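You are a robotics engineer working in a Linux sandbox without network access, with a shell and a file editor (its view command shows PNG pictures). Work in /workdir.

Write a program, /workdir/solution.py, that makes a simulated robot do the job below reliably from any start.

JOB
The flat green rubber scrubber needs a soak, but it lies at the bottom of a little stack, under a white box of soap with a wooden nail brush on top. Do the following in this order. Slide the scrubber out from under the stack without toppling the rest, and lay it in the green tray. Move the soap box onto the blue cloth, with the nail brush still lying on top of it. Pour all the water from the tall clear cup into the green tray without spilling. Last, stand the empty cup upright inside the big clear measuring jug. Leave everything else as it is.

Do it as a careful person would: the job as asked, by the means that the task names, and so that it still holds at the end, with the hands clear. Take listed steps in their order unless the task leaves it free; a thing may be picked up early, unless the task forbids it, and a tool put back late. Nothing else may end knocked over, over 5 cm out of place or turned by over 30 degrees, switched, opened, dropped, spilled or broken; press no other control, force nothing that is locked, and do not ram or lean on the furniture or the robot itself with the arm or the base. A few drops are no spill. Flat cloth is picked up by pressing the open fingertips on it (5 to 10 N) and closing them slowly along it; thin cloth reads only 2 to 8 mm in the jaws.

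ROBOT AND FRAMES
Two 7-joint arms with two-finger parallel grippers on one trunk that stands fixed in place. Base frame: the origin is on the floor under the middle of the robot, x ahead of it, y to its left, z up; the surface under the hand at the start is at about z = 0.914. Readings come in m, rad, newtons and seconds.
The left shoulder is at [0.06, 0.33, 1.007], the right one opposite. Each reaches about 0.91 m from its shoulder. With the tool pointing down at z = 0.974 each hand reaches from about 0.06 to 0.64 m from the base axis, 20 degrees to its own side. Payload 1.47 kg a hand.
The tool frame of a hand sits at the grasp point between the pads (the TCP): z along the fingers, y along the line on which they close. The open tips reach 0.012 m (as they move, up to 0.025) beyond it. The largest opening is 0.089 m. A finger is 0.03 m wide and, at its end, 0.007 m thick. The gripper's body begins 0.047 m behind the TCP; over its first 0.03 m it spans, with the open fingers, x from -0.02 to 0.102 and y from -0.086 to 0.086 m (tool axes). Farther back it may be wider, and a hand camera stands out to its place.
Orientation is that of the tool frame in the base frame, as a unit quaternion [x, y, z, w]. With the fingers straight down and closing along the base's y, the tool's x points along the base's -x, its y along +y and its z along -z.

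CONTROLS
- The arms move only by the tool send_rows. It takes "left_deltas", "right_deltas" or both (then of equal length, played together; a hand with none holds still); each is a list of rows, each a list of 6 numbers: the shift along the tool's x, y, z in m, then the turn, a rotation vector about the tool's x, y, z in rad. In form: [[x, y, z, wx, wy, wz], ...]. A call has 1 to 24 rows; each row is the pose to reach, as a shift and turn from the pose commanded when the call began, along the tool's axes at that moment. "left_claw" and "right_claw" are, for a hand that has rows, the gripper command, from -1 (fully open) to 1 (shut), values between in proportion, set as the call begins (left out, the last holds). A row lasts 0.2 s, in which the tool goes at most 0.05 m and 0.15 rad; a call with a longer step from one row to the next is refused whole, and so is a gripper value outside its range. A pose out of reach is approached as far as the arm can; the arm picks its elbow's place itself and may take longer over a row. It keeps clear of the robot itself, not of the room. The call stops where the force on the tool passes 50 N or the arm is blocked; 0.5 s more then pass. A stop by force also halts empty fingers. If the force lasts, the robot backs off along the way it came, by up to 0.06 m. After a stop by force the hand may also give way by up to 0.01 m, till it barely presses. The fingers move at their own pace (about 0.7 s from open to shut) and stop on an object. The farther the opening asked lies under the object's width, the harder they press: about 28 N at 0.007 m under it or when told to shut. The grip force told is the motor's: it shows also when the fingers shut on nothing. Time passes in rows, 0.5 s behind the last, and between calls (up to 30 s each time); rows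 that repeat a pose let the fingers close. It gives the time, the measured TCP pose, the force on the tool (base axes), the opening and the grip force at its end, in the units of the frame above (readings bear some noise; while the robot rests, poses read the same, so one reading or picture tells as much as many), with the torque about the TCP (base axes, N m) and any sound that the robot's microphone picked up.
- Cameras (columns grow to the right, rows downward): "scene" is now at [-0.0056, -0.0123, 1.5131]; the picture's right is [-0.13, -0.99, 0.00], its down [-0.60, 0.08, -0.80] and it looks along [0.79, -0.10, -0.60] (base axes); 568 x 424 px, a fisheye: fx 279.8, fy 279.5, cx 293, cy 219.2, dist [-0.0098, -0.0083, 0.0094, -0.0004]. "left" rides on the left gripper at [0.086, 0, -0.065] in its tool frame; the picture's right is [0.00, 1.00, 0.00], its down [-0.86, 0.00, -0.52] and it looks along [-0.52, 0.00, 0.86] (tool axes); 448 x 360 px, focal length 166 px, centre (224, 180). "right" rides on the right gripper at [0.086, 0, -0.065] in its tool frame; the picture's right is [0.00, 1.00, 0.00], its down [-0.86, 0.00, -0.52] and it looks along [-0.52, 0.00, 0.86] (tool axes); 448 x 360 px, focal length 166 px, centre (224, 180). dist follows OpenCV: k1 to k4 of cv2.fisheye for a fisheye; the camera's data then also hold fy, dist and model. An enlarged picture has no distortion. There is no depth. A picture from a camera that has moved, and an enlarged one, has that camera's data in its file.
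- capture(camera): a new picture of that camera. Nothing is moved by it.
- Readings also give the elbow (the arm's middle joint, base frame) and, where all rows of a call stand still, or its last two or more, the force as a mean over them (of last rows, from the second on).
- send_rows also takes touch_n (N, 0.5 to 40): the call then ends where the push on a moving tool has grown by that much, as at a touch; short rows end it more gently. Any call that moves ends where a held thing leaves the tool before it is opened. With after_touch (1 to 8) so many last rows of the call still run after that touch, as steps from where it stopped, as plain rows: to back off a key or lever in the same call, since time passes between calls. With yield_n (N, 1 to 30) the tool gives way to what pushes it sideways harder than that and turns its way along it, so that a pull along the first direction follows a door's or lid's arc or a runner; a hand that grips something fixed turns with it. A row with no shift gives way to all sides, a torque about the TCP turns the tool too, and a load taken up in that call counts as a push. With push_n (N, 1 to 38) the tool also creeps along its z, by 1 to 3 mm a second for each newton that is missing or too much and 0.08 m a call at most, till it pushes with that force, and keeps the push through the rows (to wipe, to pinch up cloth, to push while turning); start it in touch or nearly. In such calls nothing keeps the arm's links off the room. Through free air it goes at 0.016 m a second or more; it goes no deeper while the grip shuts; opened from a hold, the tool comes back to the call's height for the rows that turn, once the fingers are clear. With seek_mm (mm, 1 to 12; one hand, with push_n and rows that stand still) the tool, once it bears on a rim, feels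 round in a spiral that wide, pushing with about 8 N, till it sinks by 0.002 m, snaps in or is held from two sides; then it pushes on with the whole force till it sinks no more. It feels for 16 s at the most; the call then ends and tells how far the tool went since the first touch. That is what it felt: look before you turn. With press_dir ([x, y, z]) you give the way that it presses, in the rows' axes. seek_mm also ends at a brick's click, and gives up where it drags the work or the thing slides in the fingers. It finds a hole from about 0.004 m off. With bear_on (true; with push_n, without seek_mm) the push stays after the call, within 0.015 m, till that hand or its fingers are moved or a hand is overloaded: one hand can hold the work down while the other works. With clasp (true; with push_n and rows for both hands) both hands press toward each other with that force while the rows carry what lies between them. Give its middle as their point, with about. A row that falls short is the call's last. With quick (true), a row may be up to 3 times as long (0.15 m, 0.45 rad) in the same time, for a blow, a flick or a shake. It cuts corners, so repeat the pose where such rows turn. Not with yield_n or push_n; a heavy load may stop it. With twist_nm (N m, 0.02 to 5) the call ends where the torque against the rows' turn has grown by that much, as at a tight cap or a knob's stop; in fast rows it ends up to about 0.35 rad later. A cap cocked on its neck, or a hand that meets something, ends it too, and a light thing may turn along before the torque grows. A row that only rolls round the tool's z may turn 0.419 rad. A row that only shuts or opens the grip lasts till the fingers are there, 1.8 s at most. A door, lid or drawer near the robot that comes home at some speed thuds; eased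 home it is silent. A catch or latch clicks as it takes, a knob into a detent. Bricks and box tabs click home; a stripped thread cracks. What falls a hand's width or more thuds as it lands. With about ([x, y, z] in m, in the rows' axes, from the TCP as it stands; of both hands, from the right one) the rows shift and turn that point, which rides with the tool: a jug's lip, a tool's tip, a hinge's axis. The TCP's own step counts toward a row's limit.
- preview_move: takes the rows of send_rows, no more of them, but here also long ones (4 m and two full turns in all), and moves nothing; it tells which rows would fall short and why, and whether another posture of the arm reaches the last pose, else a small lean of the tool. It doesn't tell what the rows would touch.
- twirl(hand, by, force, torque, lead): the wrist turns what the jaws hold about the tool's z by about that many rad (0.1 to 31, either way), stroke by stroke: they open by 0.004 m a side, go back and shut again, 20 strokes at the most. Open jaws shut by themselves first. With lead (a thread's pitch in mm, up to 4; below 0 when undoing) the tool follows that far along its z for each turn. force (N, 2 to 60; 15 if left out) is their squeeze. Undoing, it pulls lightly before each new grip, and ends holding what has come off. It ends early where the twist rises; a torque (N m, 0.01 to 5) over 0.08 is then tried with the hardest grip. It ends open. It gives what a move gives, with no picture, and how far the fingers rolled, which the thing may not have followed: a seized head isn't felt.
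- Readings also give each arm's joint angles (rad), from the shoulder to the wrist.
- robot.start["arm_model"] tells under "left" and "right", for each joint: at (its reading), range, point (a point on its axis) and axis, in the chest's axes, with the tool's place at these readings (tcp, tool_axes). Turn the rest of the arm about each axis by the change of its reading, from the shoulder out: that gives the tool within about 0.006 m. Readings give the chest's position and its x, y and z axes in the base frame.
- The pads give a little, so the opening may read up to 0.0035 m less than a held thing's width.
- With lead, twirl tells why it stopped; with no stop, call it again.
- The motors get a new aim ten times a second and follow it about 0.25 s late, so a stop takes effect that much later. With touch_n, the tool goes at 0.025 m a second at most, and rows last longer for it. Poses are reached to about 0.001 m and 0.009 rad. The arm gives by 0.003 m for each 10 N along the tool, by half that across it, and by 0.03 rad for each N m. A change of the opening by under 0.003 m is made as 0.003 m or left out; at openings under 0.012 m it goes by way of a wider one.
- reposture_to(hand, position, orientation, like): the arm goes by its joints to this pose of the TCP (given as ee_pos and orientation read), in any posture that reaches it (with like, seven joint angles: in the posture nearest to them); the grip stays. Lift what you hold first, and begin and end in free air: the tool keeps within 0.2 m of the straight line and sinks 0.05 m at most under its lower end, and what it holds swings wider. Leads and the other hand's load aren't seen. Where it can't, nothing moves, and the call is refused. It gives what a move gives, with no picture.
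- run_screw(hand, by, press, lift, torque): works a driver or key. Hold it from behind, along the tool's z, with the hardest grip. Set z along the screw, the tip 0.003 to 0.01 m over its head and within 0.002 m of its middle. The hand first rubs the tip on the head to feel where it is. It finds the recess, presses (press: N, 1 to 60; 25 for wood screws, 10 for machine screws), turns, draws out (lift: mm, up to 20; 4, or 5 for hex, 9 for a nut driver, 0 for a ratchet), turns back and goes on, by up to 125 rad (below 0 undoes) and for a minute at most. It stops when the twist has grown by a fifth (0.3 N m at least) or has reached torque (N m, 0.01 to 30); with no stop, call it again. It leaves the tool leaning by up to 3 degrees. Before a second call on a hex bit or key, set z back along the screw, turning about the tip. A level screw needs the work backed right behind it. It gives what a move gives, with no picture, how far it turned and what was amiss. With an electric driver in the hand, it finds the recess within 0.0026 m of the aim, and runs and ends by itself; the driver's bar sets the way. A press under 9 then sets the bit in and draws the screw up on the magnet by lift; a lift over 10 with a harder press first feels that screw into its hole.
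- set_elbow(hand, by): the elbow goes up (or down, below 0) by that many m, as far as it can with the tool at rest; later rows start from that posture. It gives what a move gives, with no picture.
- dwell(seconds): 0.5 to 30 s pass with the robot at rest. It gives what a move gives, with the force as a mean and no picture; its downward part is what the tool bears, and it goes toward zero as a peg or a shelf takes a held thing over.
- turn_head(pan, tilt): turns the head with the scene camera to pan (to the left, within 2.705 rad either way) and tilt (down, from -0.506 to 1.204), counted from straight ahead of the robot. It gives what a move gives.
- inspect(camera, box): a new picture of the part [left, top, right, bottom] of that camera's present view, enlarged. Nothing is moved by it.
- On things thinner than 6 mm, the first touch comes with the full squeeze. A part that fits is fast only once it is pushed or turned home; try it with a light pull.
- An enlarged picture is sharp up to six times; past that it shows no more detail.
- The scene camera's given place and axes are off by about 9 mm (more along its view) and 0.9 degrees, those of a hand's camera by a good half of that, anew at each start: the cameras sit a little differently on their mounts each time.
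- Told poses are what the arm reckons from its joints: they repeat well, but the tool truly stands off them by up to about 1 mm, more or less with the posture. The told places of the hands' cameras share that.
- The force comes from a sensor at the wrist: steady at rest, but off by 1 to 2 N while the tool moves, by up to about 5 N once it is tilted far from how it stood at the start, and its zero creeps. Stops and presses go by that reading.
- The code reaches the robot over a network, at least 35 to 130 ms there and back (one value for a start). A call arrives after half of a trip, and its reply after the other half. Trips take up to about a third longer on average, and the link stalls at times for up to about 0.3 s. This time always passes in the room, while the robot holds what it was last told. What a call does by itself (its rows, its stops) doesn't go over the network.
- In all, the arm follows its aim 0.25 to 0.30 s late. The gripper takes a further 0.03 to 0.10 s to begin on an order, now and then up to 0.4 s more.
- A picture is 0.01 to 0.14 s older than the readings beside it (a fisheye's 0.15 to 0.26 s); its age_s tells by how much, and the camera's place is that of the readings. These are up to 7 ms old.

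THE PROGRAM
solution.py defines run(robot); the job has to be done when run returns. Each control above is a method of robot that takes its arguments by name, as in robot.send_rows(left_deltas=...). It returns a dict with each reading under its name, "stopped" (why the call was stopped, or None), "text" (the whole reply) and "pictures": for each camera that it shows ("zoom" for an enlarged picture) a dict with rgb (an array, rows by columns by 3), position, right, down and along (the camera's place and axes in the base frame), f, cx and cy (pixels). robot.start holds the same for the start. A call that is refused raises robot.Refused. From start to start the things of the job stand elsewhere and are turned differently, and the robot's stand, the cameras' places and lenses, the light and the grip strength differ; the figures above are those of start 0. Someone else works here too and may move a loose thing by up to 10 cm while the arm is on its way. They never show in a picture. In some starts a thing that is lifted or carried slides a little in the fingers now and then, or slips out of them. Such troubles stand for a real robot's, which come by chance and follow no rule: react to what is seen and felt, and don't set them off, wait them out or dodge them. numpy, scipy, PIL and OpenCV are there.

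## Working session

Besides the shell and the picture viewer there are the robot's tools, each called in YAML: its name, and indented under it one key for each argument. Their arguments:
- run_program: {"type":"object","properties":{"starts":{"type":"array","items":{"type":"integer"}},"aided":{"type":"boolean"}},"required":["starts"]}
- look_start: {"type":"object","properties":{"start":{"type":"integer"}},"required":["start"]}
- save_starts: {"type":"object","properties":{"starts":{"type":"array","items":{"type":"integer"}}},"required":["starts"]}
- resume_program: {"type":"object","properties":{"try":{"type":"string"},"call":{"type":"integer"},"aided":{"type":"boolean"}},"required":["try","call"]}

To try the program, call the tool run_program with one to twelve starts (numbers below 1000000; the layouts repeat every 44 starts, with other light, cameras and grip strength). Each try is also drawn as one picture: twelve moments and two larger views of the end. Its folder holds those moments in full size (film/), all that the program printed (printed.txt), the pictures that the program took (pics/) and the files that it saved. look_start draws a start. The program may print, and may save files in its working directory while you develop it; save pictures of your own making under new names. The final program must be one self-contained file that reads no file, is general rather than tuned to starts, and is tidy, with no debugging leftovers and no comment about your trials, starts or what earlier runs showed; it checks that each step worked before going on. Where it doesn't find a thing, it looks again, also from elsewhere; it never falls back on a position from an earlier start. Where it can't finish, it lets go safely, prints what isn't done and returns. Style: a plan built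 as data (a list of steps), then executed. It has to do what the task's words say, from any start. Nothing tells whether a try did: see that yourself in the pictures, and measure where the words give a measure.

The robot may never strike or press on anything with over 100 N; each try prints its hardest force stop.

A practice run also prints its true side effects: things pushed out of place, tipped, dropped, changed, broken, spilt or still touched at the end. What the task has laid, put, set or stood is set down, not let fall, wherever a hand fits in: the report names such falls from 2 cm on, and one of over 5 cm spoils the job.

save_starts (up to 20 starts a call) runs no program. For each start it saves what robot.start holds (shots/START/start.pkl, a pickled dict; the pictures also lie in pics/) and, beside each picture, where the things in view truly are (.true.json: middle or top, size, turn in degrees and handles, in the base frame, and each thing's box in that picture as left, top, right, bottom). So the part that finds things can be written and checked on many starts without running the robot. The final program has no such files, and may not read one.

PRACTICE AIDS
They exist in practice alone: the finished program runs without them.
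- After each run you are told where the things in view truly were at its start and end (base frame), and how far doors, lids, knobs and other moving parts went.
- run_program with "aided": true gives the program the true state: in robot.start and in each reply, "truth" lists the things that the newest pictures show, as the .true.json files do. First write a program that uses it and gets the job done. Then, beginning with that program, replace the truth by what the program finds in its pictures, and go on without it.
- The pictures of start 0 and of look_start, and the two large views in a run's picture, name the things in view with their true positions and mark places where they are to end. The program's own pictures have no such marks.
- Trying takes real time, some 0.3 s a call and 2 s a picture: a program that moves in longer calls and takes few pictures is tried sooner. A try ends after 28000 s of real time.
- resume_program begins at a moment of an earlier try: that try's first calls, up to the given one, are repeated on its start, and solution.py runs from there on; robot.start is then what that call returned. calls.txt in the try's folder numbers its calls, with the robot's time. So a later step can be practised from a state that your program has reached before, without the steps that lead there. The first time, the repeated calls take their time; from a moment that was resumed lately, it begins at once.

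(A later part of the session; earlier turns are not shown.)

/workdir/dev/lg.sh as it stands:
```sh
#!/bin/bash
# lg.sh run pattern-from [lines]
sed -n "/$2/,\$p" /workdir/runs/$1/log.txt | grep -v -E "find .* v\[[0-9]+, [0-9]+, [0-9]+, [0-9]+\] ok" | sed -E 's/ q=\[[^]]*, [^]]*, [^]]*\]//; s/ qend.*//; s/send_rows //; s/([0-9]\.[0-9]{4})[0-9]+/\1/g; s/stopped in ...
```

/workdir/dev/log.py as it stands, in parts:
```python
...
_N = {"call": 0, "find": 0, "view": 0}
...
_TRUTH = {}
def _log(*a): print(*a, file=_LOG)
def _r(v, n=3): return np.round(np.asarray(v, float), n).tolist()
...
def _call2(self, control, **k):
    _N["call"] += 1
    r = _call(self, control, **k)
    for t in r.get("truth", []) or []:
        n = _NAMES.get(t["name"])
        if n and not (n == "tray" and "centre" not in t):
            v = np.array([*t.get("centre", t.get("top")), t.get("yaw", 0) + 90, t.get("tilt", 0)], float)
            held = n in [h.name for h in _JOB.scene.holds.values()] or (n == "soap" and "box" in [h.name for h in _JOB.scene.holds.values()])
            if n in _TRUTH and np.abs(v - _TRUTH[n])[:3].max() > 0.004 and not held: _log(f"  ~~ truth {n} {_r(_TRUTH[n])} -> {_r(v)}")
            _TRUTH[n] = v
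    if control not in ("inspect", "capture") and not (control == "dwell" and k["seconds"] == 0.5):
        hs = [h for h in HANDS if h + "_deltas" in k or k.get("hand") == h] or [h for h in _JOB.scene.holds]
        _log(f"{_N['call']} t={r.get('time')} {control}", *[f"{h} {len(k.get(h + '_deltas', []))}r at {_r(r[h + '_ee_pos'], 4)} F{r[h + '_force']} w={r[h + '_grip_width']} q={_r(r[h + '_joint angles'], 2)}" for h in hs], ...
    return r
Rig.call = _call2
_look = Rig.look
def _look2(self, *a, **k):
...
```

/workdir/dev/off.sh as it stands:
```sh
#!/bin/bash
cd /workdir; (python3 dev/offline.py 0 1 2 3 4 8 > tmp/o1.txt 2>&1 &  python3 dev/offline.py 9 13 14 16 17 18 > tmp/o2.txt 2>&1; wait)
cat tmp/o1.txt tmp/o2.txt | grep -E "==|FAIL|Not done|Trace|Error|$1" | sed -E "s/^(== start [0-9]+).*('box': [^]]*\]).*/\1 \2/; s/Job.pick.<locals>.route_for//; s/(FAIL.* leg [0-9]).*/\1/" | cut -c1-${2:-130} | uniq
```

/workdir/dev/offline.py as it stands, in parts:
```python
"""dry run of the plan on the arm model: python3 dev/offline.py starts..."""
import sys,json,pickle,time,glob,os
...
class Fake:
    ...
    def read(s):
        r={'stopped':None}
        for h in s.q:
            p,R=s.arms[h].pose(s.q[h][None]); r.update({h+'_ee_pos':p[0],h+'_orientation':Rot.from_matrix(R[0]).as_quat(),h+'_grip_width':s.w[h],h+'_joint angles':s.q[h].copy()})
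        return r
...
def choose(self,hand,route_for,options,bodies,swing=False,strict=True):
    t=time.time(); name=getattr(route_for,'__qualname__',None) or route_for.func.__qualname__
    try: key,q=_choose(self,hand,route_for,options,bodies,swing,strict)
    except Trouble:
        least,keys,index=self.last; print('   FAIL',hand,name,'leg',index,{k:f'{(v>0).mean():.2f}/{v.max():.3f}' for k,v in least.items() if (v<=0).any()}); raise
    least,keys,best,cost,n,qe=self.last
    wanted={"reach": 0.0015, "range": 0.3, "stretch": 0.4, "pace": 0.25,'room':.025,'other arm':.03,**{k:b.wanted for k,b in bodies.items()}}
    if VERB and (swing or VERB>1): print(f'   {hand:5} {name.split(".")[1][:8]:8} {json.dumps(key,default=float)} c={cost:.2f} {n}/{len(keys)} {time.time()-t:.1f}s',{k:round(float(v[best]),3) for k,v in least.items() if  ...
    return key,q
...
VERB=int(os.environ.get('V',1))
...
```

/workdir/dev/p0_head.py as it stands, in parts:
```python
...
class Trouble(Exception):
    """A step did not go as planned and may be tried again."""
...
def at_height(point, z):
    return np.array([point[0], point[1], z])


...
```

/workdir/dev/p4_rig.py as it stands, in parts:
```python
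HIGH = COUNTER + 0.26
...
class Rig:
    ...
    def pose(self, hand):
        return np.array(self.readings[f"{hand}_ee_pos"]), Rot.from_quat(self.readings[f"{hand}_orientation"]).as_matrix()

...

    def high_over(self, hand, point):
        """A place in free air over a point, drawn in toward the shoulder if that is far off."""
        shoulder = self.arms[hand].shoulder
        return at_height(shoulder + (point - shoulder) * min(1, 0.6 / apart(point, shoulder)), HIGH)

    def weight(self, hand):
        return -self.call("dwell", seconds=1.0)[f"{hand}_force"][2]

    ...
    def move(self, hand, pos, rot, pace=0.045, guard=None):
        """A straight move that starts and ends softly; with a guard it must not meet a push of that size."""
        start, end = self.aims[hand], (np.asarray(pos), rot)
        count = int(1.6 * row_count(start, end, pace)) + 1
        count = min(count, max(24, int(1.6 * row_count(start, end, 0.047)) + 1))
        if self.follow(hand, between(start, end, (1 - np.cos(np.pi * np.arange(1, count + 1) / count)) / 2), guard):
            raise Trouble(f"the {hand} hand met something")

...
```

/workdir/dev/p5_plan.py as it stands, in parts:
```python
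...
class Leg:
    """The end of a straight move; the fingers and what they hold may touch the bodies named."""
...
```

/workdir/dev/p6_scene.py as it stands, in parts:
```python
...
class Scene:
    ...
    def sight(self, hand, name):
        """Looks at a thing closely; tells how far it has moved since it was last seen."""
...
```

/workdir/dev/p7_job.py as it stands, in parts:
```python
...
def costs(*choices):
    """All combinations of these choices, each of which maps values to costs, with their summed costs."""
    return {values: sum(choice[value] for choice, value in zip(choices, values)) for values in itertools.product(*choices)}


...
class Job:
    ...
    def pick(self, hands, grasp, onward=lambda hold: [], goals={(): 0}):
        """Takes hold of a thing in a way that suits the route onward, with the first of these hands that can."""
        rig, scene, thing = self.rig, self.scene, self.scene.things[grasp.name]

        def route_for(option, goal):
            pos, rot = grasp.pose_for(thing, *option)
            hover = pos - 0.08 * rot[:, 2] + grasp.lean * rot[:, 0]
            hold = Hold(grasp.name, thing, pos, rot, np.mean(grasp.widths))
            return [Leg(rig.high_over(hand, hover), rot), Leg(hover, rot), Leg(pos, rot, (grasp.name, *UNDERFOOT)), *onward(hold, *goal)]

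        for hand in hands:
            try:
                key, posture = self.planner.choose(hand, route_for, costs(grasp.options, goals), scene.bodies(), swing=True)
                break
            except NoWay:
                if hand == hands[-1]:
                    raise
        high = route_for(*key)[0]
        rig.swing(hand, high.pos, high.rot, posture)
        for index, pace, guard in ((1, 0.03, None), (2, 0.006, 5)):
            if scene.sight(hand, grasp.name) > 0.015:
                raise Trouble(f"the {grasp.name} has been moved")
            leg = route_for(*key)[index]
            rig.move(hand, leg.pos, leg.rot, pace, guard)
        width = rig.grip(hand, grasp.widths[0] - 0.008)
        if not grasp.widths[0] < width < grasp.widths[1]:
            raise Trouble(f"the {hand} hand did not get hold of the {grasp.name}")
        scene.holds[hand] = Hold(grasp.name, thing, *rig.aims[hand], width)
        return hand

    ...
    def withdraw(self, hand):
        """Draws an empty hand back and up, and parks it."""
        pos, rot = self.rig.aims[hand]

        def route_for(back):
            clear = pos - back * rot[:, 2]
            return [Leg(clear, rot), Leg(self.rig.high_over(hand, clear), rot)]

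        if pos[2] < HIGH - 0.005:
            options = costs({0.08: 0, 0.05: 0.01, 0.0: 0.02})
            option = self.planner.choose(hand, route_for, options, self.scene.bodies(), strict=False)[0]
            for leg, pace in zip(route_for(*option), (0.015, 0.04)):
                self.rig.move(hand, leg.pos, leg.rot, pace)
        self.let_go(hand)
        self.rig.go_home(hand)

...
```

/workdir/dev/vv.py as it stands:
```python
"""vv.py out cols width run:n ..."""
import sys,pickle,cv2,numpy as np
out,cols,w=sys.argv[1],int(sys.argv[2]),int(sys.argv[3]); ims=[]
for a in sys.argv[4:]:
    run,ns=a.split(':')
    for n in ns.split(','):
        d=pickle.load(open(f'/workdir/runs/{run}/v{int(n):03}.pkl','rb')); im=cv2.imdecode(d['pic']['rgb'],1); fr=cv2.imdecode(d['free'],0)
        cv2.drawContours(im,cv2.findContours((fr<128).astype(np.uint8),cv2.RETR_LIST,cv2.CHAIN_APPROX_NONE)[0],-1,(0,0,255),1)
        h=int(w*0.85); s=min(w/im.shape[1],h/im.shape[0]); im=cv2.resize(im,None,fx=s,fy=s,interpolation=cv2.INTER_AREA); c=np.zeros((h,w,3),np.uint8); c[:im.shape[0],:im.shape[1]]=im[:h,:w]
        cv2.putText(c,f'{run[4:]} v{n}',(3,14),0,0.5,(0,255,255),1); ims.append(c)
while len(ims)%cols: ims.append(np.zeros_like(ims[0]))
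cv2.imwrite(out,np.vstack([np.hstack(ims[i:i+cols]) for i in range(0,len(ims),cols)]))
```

```bash
cd /workdir; python3 - <<'E'
p='dev/p4_rig.py'; s=open(p).read()
a=s.index('    def high_over('); b=s.index('    def weight(')
s=s[:a]+'''    def high_over(self, hand, point, rot, radius=0.52):
        """A place in free air over a point, drawn in so that the wrist is within this radius of the shoulder."""
        wrist = at_height(point - 0.3 * rot[:, 2] - self.arms[hand].shoulder, 0)
        return at_height(point - wrist * max(1 - radius / np.linalg.norm(wrist), 0), HIGH)

'''+s[b:]
open(p,'w').write(s)
p='dev/p7_job.py'; s=open(p).read()
s=s.replace("rig.high_over(hand, hover)","rig.high_over(hand, hover, rot)")
s=s.replace('''        def route_for(back):
            clear = pos - back * rot[:, 2]
            return [Leg(clear, rot), Leg(self.rig.high_over(hand, clear), rot)]
''','''        def route_for(back, radius):
            clear = pos - back * rot[:, 2]
            return [Leg(clear, rot), Leg(self.rig.high_over(hand, clear, rot, radius), rot)]
''')
s=s.replace("options = costs({0.08: 0, 0.05: 0.01, 0.0: 0.02})","options = costs({0.08: 0, 0.05: 0.01, 0.0: 0.02}, {0.6: 0, 0.52: 0.01, 0.42: 0.05})")
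s=s.replace('''        for index, pace, guard in ((1, 0.03, None), (2, 0.006, 5)):
            if scene.sight(hand, grasp.name) > 0.015:
                raise Trouble(f"the {grasp.name} has been moved")
            leg = route_for(*key)[index]
            rig.move(hand, leg.pos, leg.rot, pace, guard)
''','''        for part, pace, guard in ((0, 0.03, None), (0.35, 0.006, 4), (0.7, 0.006, 4), (1, 0.004, 4)):
            if scene.sight(hand, grasp.name) > 0.012:
                raise Trouble(f"the {grasp.name} has been moved")
            _, hover, goal, *_ = route_for(*key)
            rig.move(hand, hover.pos + part * (goal.pos - hover.pos), goal.rot, pace, guard)
''')
open(p,'w').write(s)
p='dev/offline.py'; s=open(p).read()
s=s.replace("if VERB and (swing or VERB>1)","if VERB and (swing or VERB>1 or cost>3)")
open(p,'w').write(s)
p='dev/log.py'; s=open(p).read()
s=s.replace('''            _TRUTH[n] = v
''','''            _TRUTH[n] = v
            for hh, hold in _JOB.scene.holds.items():
                if {"box": "soap"}.get(hold.name, hold.name) == n and control != "reposture_to":
                    p_, R_ = self.pose(hh); rel = (v[:3] - p_) @ R_
                    if hasattr(hold, "rel") and np.linalg.norm(rel - hold.rel) > 0.004: _log(f"  ~~ slid {n} by {_r((rel - hold.rel) @ R_.T)} tilt {v[4]} at z {v[2]} call {_N['call']}"); hold.rel = rel
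                    if not hasattr(hold, "rel"): hold.rel = rel
''')
open(p,'w').write(s)
E
dev/off.sh 'c=([3-9]|[0-9][0-9]+)\.'; dev/build.sh log; for r in 013_start0 013_start2 013_start8; do dev/lg.sh $r "STEP move" 200 | grep -E "dwell|STOP|TROUBLE" | cut -c1-110; echo; done
```

```text
== start 0 'box': [0.51, -0.16, 0.0]
== start 1 'box': [0.51, -0.1, 0.0]
   FAIL right  leg 4
   FAIL left  leg 4
   FAIL right  leg 4
   FAIL left  leg 4
Not done: stand the cup in the jug
== start 2 'box': [0.56, -0.1, 0.0]
== start 3 'box': [0.51, -0.16, 0.0]
== start 4 'box': [0.56, -0.16, 0.0]
   FAIL left  leg 3
   FAIL right  leg 4
== start 8 'box': [0.51, -0.2, 0.0]
   FAIL left  leg 3
== start 9 'box': [0.51, -0.2, 0.0]
   FAIL left  leg 3
== start 13 'box': [0.46, -0.16, 0.0]
== start 14 'box': [0.56, -0.1, 0.0]
== start 16 'box': [0.51, -0.1, 0.0]
== start 17 'box': [0.51, -0.16, 0.0]
== start 18 'box': [0.56, -0.16, 0.0]
   FAIL left  leg 3
   FAIL right  leg 4
1520 ../solution.py
130 t=228.6 left 24r at [0.7274, 0.0783, 0.9502] F[-0.1, 0.3, 0.2] w=0.0616 STOP 24 (left hand): touch
159 t=288.4 dwell left 0r at [0.4748, 0.1317, 1.0715] F[-1.0, -0.7, -3.8] w=0.0663 
162 t=303.2 dwell left 0r at [0.4914, 0.1151, 1.0513] F[-1.1, -1.3, -2.7] w=0.0663 
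165 t=310.4 dwell left 0r at [0.4753, 0.1312, 1.0715] F[-0.7, -1.1, -2.7] w=0.0663 
171 t=327.8 left 17r at [0.46, -0.114, 0.9971] F[-0.9, -1.4, -1.9] w=0.0659 STOP 3 (left hand): touch
202 t=396.2 right 24r at [0.4862, -0.4669, 1.0598] F[0.1, 0.3, 0.3] w=0.0732 STOP 22 (right hand): touch

  !! TROUBLE no clear way for the left hand
  !! TROUBLE no clear way for the right hand
148 t=262.0 right 24r at [0.5178, -0.1221, 0.9426] F[-0.3, 0.0, 0.3] w=0.062 STOP 23 (right hand): touch
179 t=320.9 left 24r at [0.753, 0.1285, 0.9505] F[0.2, 0.5, 0.9] w=0.0617 STOP 23 (left hand): touch
208 t=389.8 dwell left 0r at [0.4312, 0.2016, 1.0713] F[0.8, 0.0, -1.9] w=0.0667 
211 t=404.7 dwell left 0r at [0.4423, 0.1814, 1.0509] F[0.2, -0.1, -0.6] w=0.0667 
214 t=411.9 dwell left 0r at [0.4319, 0.2014, 1.0714] F[0.1, -0.2, -0.6] w=0.0667 
220 t=430.1 left 17r at [0.5144, -0.1137, 0.9967] F[0.6, -0.4, 0.4] w=0.0657 STOP 3 (left hand): touch
251 t=501.2 right 24r at [0.4823, -0.4814, 1.0596] F[0.3, 0.6, -0.1] w=0.0729 STOP 23 (right hand): touch

  !! TROUBLE no clear way for the left hand
130 t=230.5 right 24r at [0.6811, 0.024, 0.95] F[0.2, 0.0, -0.3] w=0.0616 STOP 24 (right hand): touch
159 t=286.4 dwell left 0r at [0.3767, 0.0352, 1.0712] F[0.5, 1.0, -1.6] w=0.0676 
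162 t=301.2 dwell left 0r at [0.3882, 0.0233, 1.0542] F[0.7, 0.8, -0.5] w=0.0676 
165 t=308.2 dwell left 0r at [0.3781, 0.0346, 1.0708] F[0.7, 0.5, -0.3] w=0.0676 
170 t=324.9 left 24r at [0.4739, -0.1532, 1.0015] F[3.0, 0.8, 1.4] w=0.0676 STOP 23 (left hand): touch
201 t=393.8 right 24r at [0.4503, -0.469, 1.0598] F[-0.2, -0.1, 0.1] w=0.072 STOP 23 (right hand): touch
```

run_program:
  starts: [14,4,13,9,16,18]
  aided: true

```text
start 14: the program ran to its end; ended at 814 s after 431 calls; force stops 0; side effects: none; picture: runs/014_start14/film.png
truly, at the start (base frame, m): silicone scrubber middle [0.55, -0.099, 0.921], turned -90.0 degrees; peg tray top [0.523, 0.121, 0.918], turned -11.0 degrees; soap box middle [0.559, -0.105, 0.944], turned -90.0 degrees; face cloth middle [0.781, 0.128, 0.917], its own corners [[0.646, 0.266, 0.918], [0.643, 0.004, 0.917], [0.908, -0.004, 0.916], [0.912, 0.259, 0.919]], 100% lying open; tall plastic cup middle [0.58, 0.591, 0.987], turned 74.0 degrees; peg tray middle [0.523, 0.121, 0.934], turned -11.0 degrees; jug top [0.434, -0.497, 0.918], turned -106.0 degrees; nail brush middle [0.559, -0.105, 0.978], turned -90.0 degrees; striped sport socks middle [0.71, -0.1, 0.941]; striped sport socks middle [0.7, -0.22, 0.941]; measuring jug middle [0.43, -0.511, 0.986], turned -106.0 degrees
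truly, at the end (base frame, m): silicone scrubber middle [0.523, 0.121, 0.925], turned -90.0 degrees; peg tray top [0.523, 0.121, 0.918], turned -11.0 degrees; soap box middle [0.76, 0.126, 0.936], turned -18.0 degrees; face cloth middle [0.781, 0.128, 0.917], its own corners [[0.646, 0.266, 0.918], [0.643, 0.004, 0.917], [0.908, -0.004, 0.916], [0.912, 0.259, 0.919]], 100% lying open; tall plastic cup middle [0.478, -0.041, 0.987], turned 83.0 degrees; peg tray middle [0.523, 0.121, 0.934], turned -11.0 degrees; jug top [0.434, -0.497, 0.918], turned -106.0 degrees; measuring jug middle [0.43, -0.511, 0.986], turned -106.0 degrees; worn sponge middle [0.674, -0.455, 0.925]; sink stopper middle [0.67, 0.33, 0.928], turned -90.0 degrees; sponge middle [0.71, 0.45, 0.93]; striped sport socks middle [0.7, -0.22, 0.941]; tumble dryer program dial middle [0.436, 0.407, 0.776], turned to 0.0 degrees (shut 0.0, open 315.0)
truly, parts that move: tumble dryer program dial turns from 0 (shut) to 315 (open) degrees: 0 at the start, 0 to 0 on the way, 0 at the end; tumble dryer water tank slides from 0 (shut) to 200 (open) mm: 0 at the start, 0 to 0 on the way, 0 at the end; top drawer slides from 0 (shut) to 420 (open) mm: 0 at the start, 0 to 0 on the way, 0 at the end; kitchen scale tare button slides from 0 (shut) to 2 (open) mm: -0 at the start, -0 to -0 on the way, -0 at the end; tumble dryer start button slides from 0 (shut) to 2 (open) mm: -0 at the start, -0 to -0 on the way, -0 at the end; tumble dryer power button slides from 0 (shut) to 2 (open) mm: -0 at the start, -0 to -0 on the way, -0 at the end; spray bottle trigger turns from 0 (shut) to 20 (open) degrees: -0 at the start, -0 to -0 on the way, -0 at the end; washer start button slides from 0 (shut) to 3 (open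) mm: -0 at the start, -0 to -0 on the way, -0 at the end
pour the water into the tray: the tray is no longer to be seen
pour the water into the tray: the tray is no longer to be seen
pour the water into the tray: the tray is no longer to be seen
pour the water into the tray: the tray is no longer to be seen
pour the water into the tray: the tray is no longer to be seen
pour the water into the tray: the tray is no longer to be seen
Not done: pour the water into the tray; stand the cup in the jug

start 4: the program ran to its end; ended at 557 s after 297 calls; force stops 0; side effects: none; picture: runs/014_start4/film.png
truly, at the start (base frame, m): silicone scrubber middle [0.55, -0.149, 0.921], turned -90.0 degrees; peg tray top [0.483, 0.129, 0.918], turned 58.0 degrees; soap box middle [0.559, -0.155, 0.944], turned -90.0 degrees; face cloth middle [0.781, 0.078, 0.917], its own corners [[0.646, 0.216, 0.918], [0.643, -0.047, 0.917], [0.908, -0.054, 0.916], [0.912, 0.208, 0.919]], 100% lying open; tall plastic cup middle [0.486, 0.367, 0.987], turned 98.0 degrees; peg tray middle [0.483, 0.129, 0.934], turned 58.0 degrees; jug top [0.562, -0.394, 0.918], turned 163.0 degrees; nail brush middle [0.559, -0.155, 0.978], turned -90.0 degrees
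truly, at the end (base frame, m): silicone scrubber middle [0.482, 0.129, 0.925], turned -89.0 degrees; peg tray top [0.483, 0.129, 0.918], turned 58.0 degrees; soap box middle [0.733, 0.076, 0.936], turned -10.0 degrees; face cloth middle [0.781, 0.078, 0.917], its own corners [[0.646, 0.216, 0.918], [0.643, -0.047, 0.917], [0.908, -0.054, 0.916], [0.912, 0.208, 0.919]], 100% lying open; tall plastic cup middle [0.565, -0.395, 0.991], turned 78.0 degrees; peg tray middle [0.483, 0.129, 0.934], turned 58.0 degrees; jug top [0.562, -0.394, 0.918], turned 163.0 degrees; measuring jug middle [0.548, -0.39, 0.986], turned 163.0 degrees; worn sponge middle [0.674, -0.505, 0.925]; sponge middle [0.71, 0.4, 0.93]; sink stopper middle [0.67, 0.28, 0.928], turned -90.0 degrees; striped sport socks middle [0.7, -0.27, 0.941]
truly, parts that move: tumble dryer program dial turns from 0 (shut) to 315 (open) degrees: 0 at the start, 0 to 0 on the way, 0 at the end; tumble dryer water tank slides from 0 (shut) to 200 (open) mm: 0 at the start, 0 to 0 on the way, 0 at the end; top drawer slides from 0 (shut) to 420 (open) mm: 0 at the start, 0 to 0 on the way, 0 at the end; kitchen scale tare button slides from 0 (shut) to 2 (open) mm: -0 at the start, -0 to -0 on the way, -0 at the end; middle drawer slides from 0 (shut) to 420 (open) mm: 0 at the start, 0 to 0 on the way, 0 at the end; tumble dryer start button slides from 0 (shut) to 2 (open) mm: -0 at the start, -0 to -0 on the way, -0 at the end; tumble dryer power button slides from 0 (shut) to 2 (open) mm: -0 at the start, -0 to -0 on the way, -0 at the end; spray bottle trigger turns from 0 (shut) to 20 (open) degrees: -0 at the start, -0 to -0 on the way, -0 at the end
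The job is done.

start 13: the program ran to its end; ended at 557 s after 306 calls; force stops 0; side effects: none; picture: runs/014_start13/film.png
truly, at the start (base frame, m): silicone scrubber middle [0.45, -0.149, 0.921], turned -90.0 degrees; peg tray top [0.393, 0.178, 0.918], turned -117.0 degrees; soap box middle [0.459, -0.155, 0.944], turned -90.0 degrees; face cloth middle [0.681, 0.078, 0.917], its own corners [[0.546, 0.216, 0.918], [0.543, -0.047, 0.917], [0.808, -0.054, 0.916], [0.812, 0.209, 0.919]], 100% lying open; tall plastic cup middle [0.417, 0.478, 0.987], turned -167.0 degrees; peg tray middle [0.393, 0.178, 0.934], turned -117.0 degrees; jug top [0.419, -0.375, 0.918], turned -23.0 degrees; nail brush middle [0.459, -0.155, 0.978], turned -90.0 degrees; measuring jug middle [0.432, -0.381, 0.986], turned -23.0 degrees
truly, at the end (base frame, m): silicone scrubber middle [0.392, 0.178, 0.925], turned -92.0 degrees; peg tray top [0.393, 0.178, 0.918], turned -117.0 degrees; soap box middle [0.659, 0.076, 0.936], turned -100.0 degrees; face cloth middle [0.682, 0.078, 0.917], its own corners [[0.546, 0.216, 0.917], [0.543, -0.047, 0.917], [0.808, -0.054, 0.916], [0.812, 0.209, 0.919]], 100% lying open; tall plastic cup middle [0.418, -0.375, 0.991], turned 153.0 degrees; peg tray middle [0.393, 0.178, 0.934], turned -117.0 degrees; jug top [0.419, -0.375, 0.918], turned -23.0 degrees; measuring jug middle [0.432, -0.381, 0.986], turned -23.0 degrees; worn sponge middle [0.574, -0.505, 0.925]; sponge middle [0.61, 0.4, 0.93]; striped sport socks middle [0.6, -0.27, 0.941]; sink stopper middle [0.57, 0.28, 0.928], turned -90.0 degrees; powder scoop middle [0.72, -0.45, 0.935], turned -10.0 degrees; scrubbing brush middle [0.74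, 0.383, 0.956], turned -82.0 degrees; striped sport socks middle [0.61, -0.15, 0.941]
truly, parts that move: tumble dryer water tank slides from 0 (shut) to 200 (open) mm: 0 at the start, 0 to 0 on the way, 0 at the end; kitchen scale tare button slides from 0 (shut) to 2 (open) mm: -0 at the start, -0 to -0 on the way, -0 at the end; top drawer slides from 0 (shut) to 420 (open) mm: 0 at the start, 0 to 0 on the way, 0 at the end; tumble dryer program dial turns from 0 (shut) to 315 (open) degrees: 0 at the start, 0 to 0 on the way, 0 at the end; spray bottle trigger turns from 0 (shut) to 20 (open) degrees: -0 at the start, -0 to -0 on the way, -0 at the end
slide the scrubber out from under the stack: the scrubber has been moved
The job is done.

start 9: the program ran to its end; ended at 488 s after 261 calls; force stops 0; side effects: none; picture: runs/014_start9/film.png
truly, at the start (base frame, m): silicone scrubber middle [0.5, -0.199, 0.921], turned -90.0 degrees; peg tray top [0.495, 0.073, 0.918], turned 93.0 degrees; soap box middle [0.509, -0.205, 0.944], turned -90.0 degrees; face cloth middle [0.731, 0.028, 0.917], its own corners [[0.596, 0.166, 0.918], [0.593, -0.096, 0.917], [0.858, -0.104, 0.916], [0.862, 0.159, 0.919]], 100% lying open; tall plastic cup middle [0.45, 0.249, 0.987], turned 144.0 degrees; peg tray middle [0.495, 0.073, 0.934], turned 93.0 degrees; jug top [0.384, -0.458, 0.918], turned 102.0 degrees; measuring jug middle [0.381, -0.444, 0.986], turned 102.0 degrees; nail brush middle [0.509, -0.205, 0.978], turned -90.0 degrees; striped sport socks middle [0.65, -0.32, 0.941]
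truly, at the end (base frame, m): silicone scrubber middle [0.494, 0.073, 0.925], turned -92.0 degrees; peg tray top [0.495, 0.073, 0.918], turned 93.0 degrees; soap box middle [0.681, 0.027, 0.936], turned -138.0 degrees; face cloth middle [0.731, 0.028, 0.917], its own corners [[0.596, 0.166, 0.918], [0.593, -0.096, 0.917], [0.858, -0.104, 0.916], [0.862, 0.159, 0.919]], 100% lying open; tall plastic cup middle [0.383, -0.456, 0.991], turned 105.0 degrees; peg tray middle [0.495, 0.073, 0.934], turned 93.0 degrees; jug top [0.384, -0.458, 0.918], turned 102.0 degrees; measuring jug middle [0.381, -0.444, 0.986], turned 102.0 degrees; worn sponge middle [0.624, -0.555, 0.925]; striped sport socks middle [0.65, -0.32, 0.941]; sponge middle [0.66, 0.35, 0.93]; sink stopper middle [0.62, 0.23, 0.928], turned -90.0 degrees; striped sport socks middle [0.66, -0.2, 0.941]; powder scoop middle [0.77, -0.5, 0.935], turned -10.0 degrees; scrubbing brush middle [0.79, 0.333, 0.956], turned -82.0 degrees
truly, parts that move: tumble dryer water tank slides from 0 (shut) to 200 (open) mm: 0 at the start, 0 to 0 on the way, 0 at the end; top drawer slides from 0 (shut) to 420 (open) mm: 0 at the start, 0 to 0 on the way, 0 at the end; kitchen scale tare button slides from 0 (shut) to 2 (open) mm: -0 at the start, -0 to -0 on the way, -0 at the end; tumble dryer program dial turns from 0 (shut) to 315 (open) degrees: 0 at the start, 0 to 0 on the way, 0 at the end; tumble dryer start button slides from 0 (shut) to 2 (open) mm: -0 at the start, -0 to -0 on the way, -0 at the end; tumble dryer power button slides from 0 (shut) to 2 (open) mm: -0 at the start, -0 to -0 on the way, -0 at the end; spray bottle trigger turns from 0 (shut) to 20 (open) degrees: -0 at the start, -0 to -0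 on the way, -0 at the end
The job is done.

start 16: the program ran to its end; ended at 771 s after 426 calls; force stops 0; side effects: rinse cup tipped; picture: runs/014_start16/film.png
truly, at the start (base frame, m): silicone scrubber middle [0.5, -0.099, 0.921], turned -90.0 degrees; peg tray top [0.4, 0.203, 0.918], turned 80.0 degrees; soap box middle [0.509, -0.105, 0.944], turned -90.0 degrees; face cloth middle [0.731, 0.128, 0.917], its own corners [[0.596, 0.266, 0.918], [0.593, 0.004, 0.917], [0.858, -0.004, 0.916], [0.862, 0.259, 0.919]], 100% lying open; tall plastic cup middle [0.402, 0.537, 0.987], turned 169.0 degrees; peg tray middle [0.4, 0.203, 0.934], turned 80.0 degrees; jug top [0.404, -0.442, 0.918], turned 72.0 degrees; nail brush middle [0.509, -0.105, 0.978], turned -90.0 degrees
truly, at the end (base frame, m): silicone scrubber middle [0.4, 0.203, 0.925], turned -89.0 degrees; peg tray top [0.4, 0.203, 0.918], turned 80.0 degrees; soap box middle [0.708, 0.128, 0.936], turned -44.0 degrees; face cloth middle [0.731, 0.128, 0.917], its own corners [[0.596, 0.266, 0.918], [0.593, 0.004, 0.917], [0.858, -0.004, 0.916], [0.862, 0.259, 0.919]], 100% lying open; tall plastic cup middle [0.446, -0.306, 0.946], turned 40.0 degrees; peg tray middle [0.4, 0.203, 0.934], turned 80.0 degrees; jug top [0.404, -0.442, 0.918], turned 72.0 degrees; measuring jug middle [0.408, -0.428, 0.986], turned 72.0 degrees; worn sponge middle [0.624, -0.455, 0.925]; sponge middle [0.66, 0.45, 0.93]; sink stopper middle [0.62, 0.33, 0.928], turned -90.0 degrees; striped sport socks middle [0.653, -0.222, 0.941]; powder scoop middle [0.77, -0.4, 0.935], turned -10.0 degrees; scrubbing brush middle [0.79, 0.433, 0.956], turned -82.0 degrees
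truly, parts that move: tumble dryer program dial turns from 0 (shut) to 315 (open) degrees: 0 at the start, 0 to 0 on the way, 0 at the end; top drawer slides from 0 (shut) to 420 (open) mm: 0 at the start, 0 to 0 on the way, 0 at the end; kitchen scale tare button slides from 0 (shut) to 2 (open) mm: -0 at the start, -0 to -0 on the way, -0 at the end; tumble dryer start button slides from 0 (shut) to 2 (open) mm: -0 at the start, -0 to -0 on the way, -0 at the end; tumble dryer power button slides from 0 (shut) to 2 (open) mm: -0 at the start, -0 to -0 on the way, -0 at the end; spray bottle trigger turns from 0 (shut) to 20 (open) degrees: -0 at the start, -0 to -0 on the way, -0 at the end; tumble dryer water tank slides from 0 (shut) to 200 (open) mm: 0 at the start, 0 to 0 on the way, 0 at the end; washer start button slides from 0 (shut) to 3 (open) mm: -0 at the start, -0 to -0 on the way, -0 at the end
move the soap box with the brush onto the cloth: stopped in row 6 (left hand): the held thing left the tool; the commanded pose is now the measured one
stand the cup in the jug: stopped in row 9 (right hand): the held thing left the tool; the commanded pose is now the measured one
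stand the cup in the jug: the cup is not to be seen
stand the cup in the jug: the cup is not to be seen
stand the cup in the jug: the cup is not to be seen
stand the cup in the jug: the cup is not to be seen
stand the cup in the jug: the cup is not to be seen
Not done: stand the cup in the jug

start 18: the program ran to its end; ended at 798 s after 432 calls; force stops 0; side effects: rinse cup tipped; picture: runs/014_start18/film.png
truly, at the start (base frame, m): silicone scrubber middle [0.55, -0.149, 0.921], turned -90.0 degrees; peg tray top [0.432, 0.131, 0.918], turned 87.0 degrees; soap box middle [0.559, -0.155, 0.944], turned -90.0 degrees; face cloth middle [0.781, 0.078, 0.917], its own corners [[0.646, 0.216, 0.918], [0.643, -0.047, 0.917], [0.908, -0.054, 0.916], [0.912, 0.208, 0.919]], 100% lying open; tall plastic cup middle [0.46, 0.506, 0.987], turned -156.0 degrees; peg tray middle [0.432, 0.131, 0.934], turned 87.0 degrees; jug top [0.551, -0.314, 0.918], turned -139.0 degrees; nail brush middle [0.559, -0.155, 0.978], turned -90.0 degrees; measuring jug middle [0.54, -0.324, 0.986], turned -139.0 degrees; sink stopper middle [0.67, 0.28, 0.928], turned -90.0 degrees
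truly, at the end (base frame, m): silicone scrubber middle [0.431, 0.131, 0.925], turned -89.0 degrees; peg tray top [0.432, 0.131, 0.918], turned 87.0 degrees; soap box middle [0.732, 0.076, 0.936], turned -10.0 degrees; face cloth middle [0.782, 0.078, 0.917], its own corners [[0.646, 0.216, 0.918], [0.643, -0.047, 0.917], [0.908, -0.054, 0.916], [0.912, 0.208, 0.919]], 100% lying open; tall plastic cup middle [0.618, -0.172, 0.946], turned 54.0 degrees; peg tray middle [0.432, 0.131, 0.934], turned 87.0 degrees; jug top [0.552, -0.315, 0.918], turned -140.0 degrees; measuring jug middle [0.54, -0.324, 0.986], turned -140.0 degrees; worn sponge middle [0.674, -0.505, 0.925]; sponge middle [0.71, 0.4, 0.93]; sink stopper middle [0.67, 0.28, 0.928], turned -90.0 degrees; striped sport socks middle [0.7, -0.27, 0.941]
truly, parts that move: tumble dryer program dial turns from 0 (shut) to 315 (open) degrees: 0 at the start, 0 to 0 on the way, 0 at the end; tumble dryer water tank slides from 0 (shut) to 200 (open) mm: 0 at the start, 0 to 0 on the way, 0 at the end; top drawer slides from 0 (shut) to 420 (open) mm: 0 at the start, 0 to 0 on the way, 0 at the end; kitchen scale tare button slides from 0 (shut) to 2 (open) mm: -0 at the start, -0 to -0 on the way, -0 at the end; middle drawer slides from 0 (shut) to 420 (open) mm: 0 at the start, 0 to 0 on the way, 0 at the end; tumble dryer start button slides from 0 (shut) to 2 (open) mm: -0 at the start, -0 to -0 on the way, -0 at the end; tumble dryer power button slides from 0 (shut) to 2 (open) mm: -0 at the start, -0 to -0 on the way, -0 at the end; spray bottle trigger turns from 0 (shut) to 20 (open) degrees: -0 at the start, -0 to -0 on the way, -0 at the end
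stand the cup in the jug: stopped in row 11 (right hand): the held thing left the tool; the commanded pose is now the measured one
stand the cup in the jug: the cup is not to be seen
stand the cup in the jug: the cup is not to be seen
stand the cup in the jug: the cup is not to be seen
stand the cup in the jug: the cup is not to be seen
stand the cup in the jug: the cup is not to be seen
Not done: stand the cup in the jug
```

```bash
cd /workdir; for r in 14 4 13 9 16 18; do echo "-- $r"; grep -E "~~|TROUBLE|STEP|heard" runs/014_start$r/log.txt | grep -v "no clear way\|not to be seen" | sed -E 's/== STEP (.{12}).*/=\1/; s/ q=\[.*\] stopped/ stopped/' | cut -c1-135 | uniq | head -18; done
```

```text
-- 14
=look over th
=slide the sc
=lay the scru
=move the soa
=pour the wat
  !! TROUBLE the tray is no longer to be seen
  ~~ slid cup by [0.001, -0.0, 0.006] tilt 2.0 at z 1.062 call 328
  !! TROUBLE the tray is no longer to be seen
  ~~ slid cup by [0.001, -0.0, 0.004] tilt 1.0 at z 1.07 call 375
  ~~ slid cup by [0.001, 0.001, 0.005] tilt 1.0 at z 1.061 call 411
  !! TROUBLE the tray is no longer to be seen
-- 4
=look over th
=slide the sc
=lay the scru
=move the soa
=pour the wat
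=stand the cu
-- 13
=look over th
=slide the sc
  !! TROUBLE the scrubber has been moved
=lay the scru
=move the soa
=pour the wat
=stand the cu
-- 9
=look over th
=slide the sc
=lay the scru
=move the soa
=pour the wat
=stand the cu
-- 16
=look over th
=slide the sc
=lay the scru
=move the soa
  !! TROUBLE stopped in row 6 (left hand): the held thing left the tool; the commanded pose is now the measured one
=pour the wat
=stand the cu
  ~~ slid cup by [0.049, -0.057, -0.205] tilt 83.0 at z 0.951 call 273
273 t=523.4 send_rows right 24r at [0.4495, -0.2076, 1.2247] F[0.4, -0.7, 0.2] w=0.06 stopped in row 9 (right hand): the held thing lef
  !! TROUBLE stopped in row 9 (right hand): the held thing left the tool; the commanded pose is now the measured one
  ~~ truth cup [0.498, -0.265, 0.951, -42.0, 83.0] -> [0.446, -0.306, 0.946, 130.0, 86.0]
-- 18
=look over th
=slide the sc
=lay the scru
=move the soa
=pour the wat
  ~~ slid cup by [-0.0, -0.0, 0.005] tilt 1.0 at z 1.061 call 231
  ~~ slid cup by [0.003, 0.001, -0.003] tilt 116.0 at z 1.053 call 238
=stand the cu
  !! TROUBLE stopped in row 11 (right hand): the held thing left the tool; the commanded pose is now the measured one
```

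```bash
cd /workdir; dev/lg.sh 014_start16 "STEP move" 26 | grep -v "^  find"; echo; dev/lg.sh 014_start16 "STEP stand" 20;  echo; dev/lg.sh 014_start18 "STEP stand" 20; echo;  dev/lg.sh 014_start13 "STEP slide" 40 | grep -B8 -A1 TROUBLE; dev/lg.sh 014_start14 "STEP pour" 40 | grep -B2 TROUBLE
```

```text
== STEP move the soap box with the brush onto the cloth
  plan left pick [[-1, 83], [65.4066, [0.025, 0]]] c=0.93 351/1080 22.1s {'box': 0.005}
136 t=259.8 reposture_to left 0r at [0.4509, -0.0268, 1.1741] F[-0.5, 0.2, -0.7] w=0.0887 
140 t=266.4 left 12r at [0.5343, -0.0956, 1.0212] F[-0.3, 0.4, -0.6] w=0.0887 
144 t=271.5 left 9r at [0.5333, -0.0983, 0.9942] F[-0.2, 0.3, -0.7] w=0.0887 
148 t=276.4 left 9r at [0.533, -0.1016, 0.966] F[-0.5, 0.2, -0.6] w=0.0887 
152 t=282.0 left 12r at [0.5318, -0.1046, 0.9417] F[-0.3, 0.1, -0.7] w=0.0887 
153 t=283.2 left 1r at [0.532, -0.1045, 0.9425] F[0.9, 0.7, 1.0] w=0.0616 
  plan left move_box [65.4066, [0.025, 0]] c=0.26 14/36 0.2s {}
155 t=286.3 left 7r at [0.5315, -0.1049, 1.0093] F[-0.6, 0.2, -0.9] w=0.0488 STOP 6 (left hand): the held thing left the tool; the commanded pose is now the measured one
  !! TROUBLE STOP 6 (left hand): the held thing left the tool; the commanded pose is now the measured one
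156 t=287.6 left 1r at [0.5313, -0.1049, 1.0095] F[-0.4, 0.4, -0.8] w=0.0887 
  plan left withdraw [0.05, 0.52] c=0.11 9/9 0.1s {}
158 t=290.8 left 7r at [0.5336, -0.0989, 1.0594] F[-0.3, 0.3, -0.8] w=0.0887 
159 t=292.9 left 7r at [0.4514, -0.0328, 1.1737] F[0.0, 0.3, -0.9] w=0.0887 
160 t=294.7 reposture_to left 0r at [0.449, 0.4405, 1.2199] F[-0.5, 0.6, -0.3] w=0.0887 
  plan left pick [[-1, 83], [46.4766, [0.025, 0]]] c=0.91 382/1080 7.0s {'box': 0.005}
166 t=310.9 reposture_to left 0r at [0.4553, -0.0329, 1.1744] F[-0.4, 0.2, -0.6] w=0.0887 
170 t=317.9 left 12r at [0.533, -0.0962, 1.0218] F[-0.4, 0.0, -0.5] w=0.0887 
174 t=323.3 left 9r at [0.5318, -0.0998, 0.9935] F[-0.3, 0.0, -0.6] w=0.0887 

== STEP stand the cup in the jug
  plan right pick [[0.0, 85], [-49.9784]] c=0.10 645/700 5.4s {}
253 t=494.8 reposture_to right 0r at [0.4603, -0.123, 1.1745] F[0.3, -0.7, 0.1] w=0.0887 
  find cup v[91, 92] ok [0.466, -0.122, -49.978] q=[np.float64(0.75)] err [1.4, -0.9] 0.0 1.0s
257 t=499.5 right 4r at [0.4599, -0.1219, 1.1343] F[0.6, -0.9, 0.0] w=0.0887 
  find cup v[93, 94] ok [0.466, -0.122, -49.978] q=[np.float64(0.77)] err [1.4, -0.9] 0.0 1.1s
261 t=504.6 right 9r at [0.4621, -0.1218, 1.1074] F[0.7, -0.5, -0.1] w=0.0887 
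  find cup v[95, 96] ok [0.467, -0.122, -49.978] q=[np.float64(0.76)] err [1.8, -0.5] 0.0 1.1s
265 t=509.7 right 9r at [0.4651, -0.1215, 1.0792] F[0.8, -0.5, -0.2] w=0.0887 
  find cup v[97, 98] ok [0.466, -0.122, -49.978] q=[np.float64(0.77)] err [1.0, -0.9] 0.0 1.1s
269 t=514.9 right 10r at [0.4662, -0.1224, 1.0548] F[0.6, -0.7, 0.2] w=0.0887 
270 t=516.2 right 1r at [0.4662, -0.1215, 1.0554] F[0.5, -0.9, 0.4] w=0.0732 
  plan right stand_cup [-49.9784] c=0.08 7/7 0.5s {}
272 t=521.2 right 15r at [0.4665, -0.1217, 1.2248] F[0.5, -0.5, -0.7] w=0.0732 
  ~~ slid cup by [0.049, -0.057, -0.205] tilt 83.0 at z 0.951 call 273
273 t=523.4 right 24r at [0.4495, -0.2076, 1.2247] F[0.4, -0.7, 0.2] w=0.06 STOP 9 (right hand): the held thing left the tool; the commanded pose is now the measured one 
  !! TROUBLE STOP 9 (right hand): the held thing left the tool; the commanded pose is now the measured one
  ~~ truth cup [0.498, -0.265, 0.951, -42.0, 83.0] -> [0.446, -0.306, 0.946, 130.0, 86.0]
274 t=524.7 right 1r at [0.4494, -0.2072, 1.2248] F[0.4, -0.5, 0.0] w=0.0887 
276 t=527.4 reposture_to right 0r at [0.4496, -0.4397, 1.22] F[0.5, -0.7, -0.2] w=0.0887 

== STEP stand the cup in the jug
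  plan right pick [[0.0, 85], [-24.8737]] c=0.11 590/700 5.2s {}
260 t=521.2 reposture_to right 0r at [0.5079, -0.1217, 1.1742] F[0.3, 0.2, -0.4] w=0.0888 
  find cup v[91, 92] ok [0.515, -0.123, -24.874] q=[np.float64(0.83)] err [0.7, 0.6] 0.0 1.0s
264 t=525.2 right 4r at [0.5082, -0.1238, 1.1347] F[0.4, 0.1, -0.4] w=0.0888 
  find cup v[93, 94] ok [0.515, -0.123, -24.874] q=[np.float64(0.83)] err [0.7, 1.0] 0.0 1.4s
268 t=530.6 right 9r at [0.5105, -0.1229, 1.1067] F[0.0, 0.3, -0.4] w=0.0888 
  find cup v[95, 96] ok [0.515, -0.123, -24.874] q=[np.float64(0.83)] err [0.7, 1.0] 0.0 1.0s
272 t=535.6 right 9r at [0.513, -0.123, 1.0788] F[0.2, 0.3, -0.4] w=0.0888 
  find cup v[97, 98] ok [0.515, -0.123, -24.874] q=[np.float64(0.85)] err [0.7, 0.6] 0.0 1.0s
276 t=541.2 right 12r at [0.5151, -0.1235, 1.0551] F[0.6, 0.6, -0.2] w=0.0888 
277 t=542.5 right 1r at [0.5151, -0.1236, 1.0552] F[0.5, 0.7, 0.1] w=0.0732 
  plan right stand_cup [-24.8737] c=0.09 7/7 0.3s {}
279 t=546.4 right 15r at [0.514, -0.1235, 1.1838] F[0.2, 0.0, -0.4] w=0.06 STOP 11 (right hand): the held thing left the tool; the commanded pose is now the measured one
  !! TROUBLE STOP 11 (right hand): the held thing left the tool; the commanded pose is now the measured one
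280 t=547.7 right 1r at [0.5143, -0.1233, 1.1839] F[0.1, 0.0, -0.6] w=0.0888 
282 t=550.5 reposture_to right 0r at [0.4496, -0.4405, 1.2203] F[0.5, 0.2, -0.8] w=0.0888 
  find cup v[99, 100, 101, 102] NOT FOUND [0.287, 0.358, 0.0] q=[np.float64(0.31), np.float64(0.38)] err [-331.2, 530.4] 0.0 3.4s
288 t=564.6 left 10r at [0.4977, 0.4226, 1.1704] F[-0.7, -0.4, -1.5] w=0.0888 
291 t=568.6 left 10r at [0.4473, 0.2997, 1.221] F[-1.6, 0.0, -1.4] w=0.0888 

51 t=92.7 left 10r at [0.4553, -0.1234, 0.9547] F[0.3, 0.1, -0.3] w=0.0888 
52 t=93.9 left 1r at [0.4561, -0.1224, 0.9549] F[0.6, 0.2, 0.1] w=0.0612 
  find scrubber v[23, 24] ok [0.449, -0.151, -11.721] q=[np.float32(0.69)] err [-1.9, -2.1] -11.7 1.4s
56 t=98.0 left 4r at [0.4556, -0.1229, 0.9576] F[0.7, 0.4, -1.6] w=0.0612 
57 t=103.5 left 24r at [0.492, -0.1297, 0.9576] F[0.5, -0.1, -1.9] w=0.0612 
  plan right pick [[5, 95], [0.0]] c=1.03 50/60 0.2s {'other arm': 0.008, 'box': 0.007}
58 t=107.1 reposture_to right 0r at [0.3783, -0.1376, 1.1742] F[0.3, 0.6, -0.1] w=0.0888 
  find scrubber v[25, 26] ok [0.453, -0.151, -0.302] q=[np.float32(0.95)] err [2.4, -1.9] -0.3 1.4s
  !! TROUBLE the scrubber has been moved
62 t=113.2 reposture_to right 0r at [0.45, -0.44, 1.2202] F[0.0, 0.4, -0.2] w=0.0888 
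205 t=376.3 left 24r at [0.5134, 0.0759, 1.0706] F[-1.7, 1.1, -1.7] w=0.0667 
  find tray v[77, 78] NOT FOUND [0.84, 0.41, 12.003] q=[np.float32(0.1), np.float32(0.03)] err [316.9, 289.0] -67.0 1.7s
  !! TROUBLE the tray is no longer to be seen
```

```bash
cd /workdir; cat > dev/holds.py <<'E'
"""grip height and touch height of each carry"""
import sys,re
for run in sys.argv[1:]:
    out=[];last={}
    for l in open(f'/workdir/runs/{run}/log.txt'):
        m=re.match(r'\d+ t=\S+ send_rows (\w+) (\d+)r at \[(\S+), (\S+), (\S+)\].* w=(\S+) q=\[[^]]*\] ?(.*)',l)
        if l.startswith('== STEP'): step=l.split()[2]
        if not m: continue
        h,n,z,w,st=m[1],int(m[2]),float(m[5]),float(m[6]),m[7]
        if n==1 and w<0.076 and h not in last: last[h]=(z,w,step)
        elif h in last and (st.strip() or (n==1 and w>last[h][1]+0.004)):
            out.append(f"{last[h][2][:4]}{h[0]} {1000*(z-last[h][0]):+.0f}{'OUT' if 'left the tool' in st else ''}"); del last[h]
    print(run,' | '.join(out))
E
python3 dev/holds.py 011_start{0,3} 013_start{0,2,8} 014_start{14,4,13,9,16,18}
```

```text
011_start0 slidr -2 | slidl -13 | layr +4 | movel +5 | pourl +43OUT
011_start3 slidr -1 | slidl -14 | layr +4 | movel +5 | pourl +1 | stanr +4
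013_start0 slidr -2 | slidl -13 | layr +4 | movel +5 | pourl -5 | stanr +4
013_start2 slidr -2 | slidl -13 | layr +0 | layr +4 | mover +0 | movel +5 | pourl -5 | stanr +4
013_start8 slidr -0 | slidl -13 | layr +4 | mover +4 | pourl -0 | stanr +4
014_start14 slidr +0 | slidl -14 | layr +4 | movel +11 | pourl +1 | pourr +13 | pourr -3 | pourr -6 | pourr -3 | pourr -4
014_start4 slidr +0 | slidl -13 | layr +4 | mover +0 | movel +5 | pourl +0 | stanr +4
014_start13 slidl +0 | slidr -1 | slidl -13 | layr +4 | movel +5 | pourl +1 | stanr +4
014_start9 slidr -0 | slidl -13 | layr +4 | mover +5 | pourl -0 | stanr +4
014_start16 slidr -2 | slidl -13 | layr +4 | movel +67OUT | movel +5 | pourl -0 | stanr +169OUT
014_start18 slidr -0 | slidl -13 | layr +5 | mover +0 | movel +8 | pourl -10 | stanr +129OUT
```

```bash
cd /workdir; python3 dev/vv.py tmp/a.png 3 420 014_start14:77,78 014_start16:101,102 014_start18:101,102
```

```text
(no output)
```

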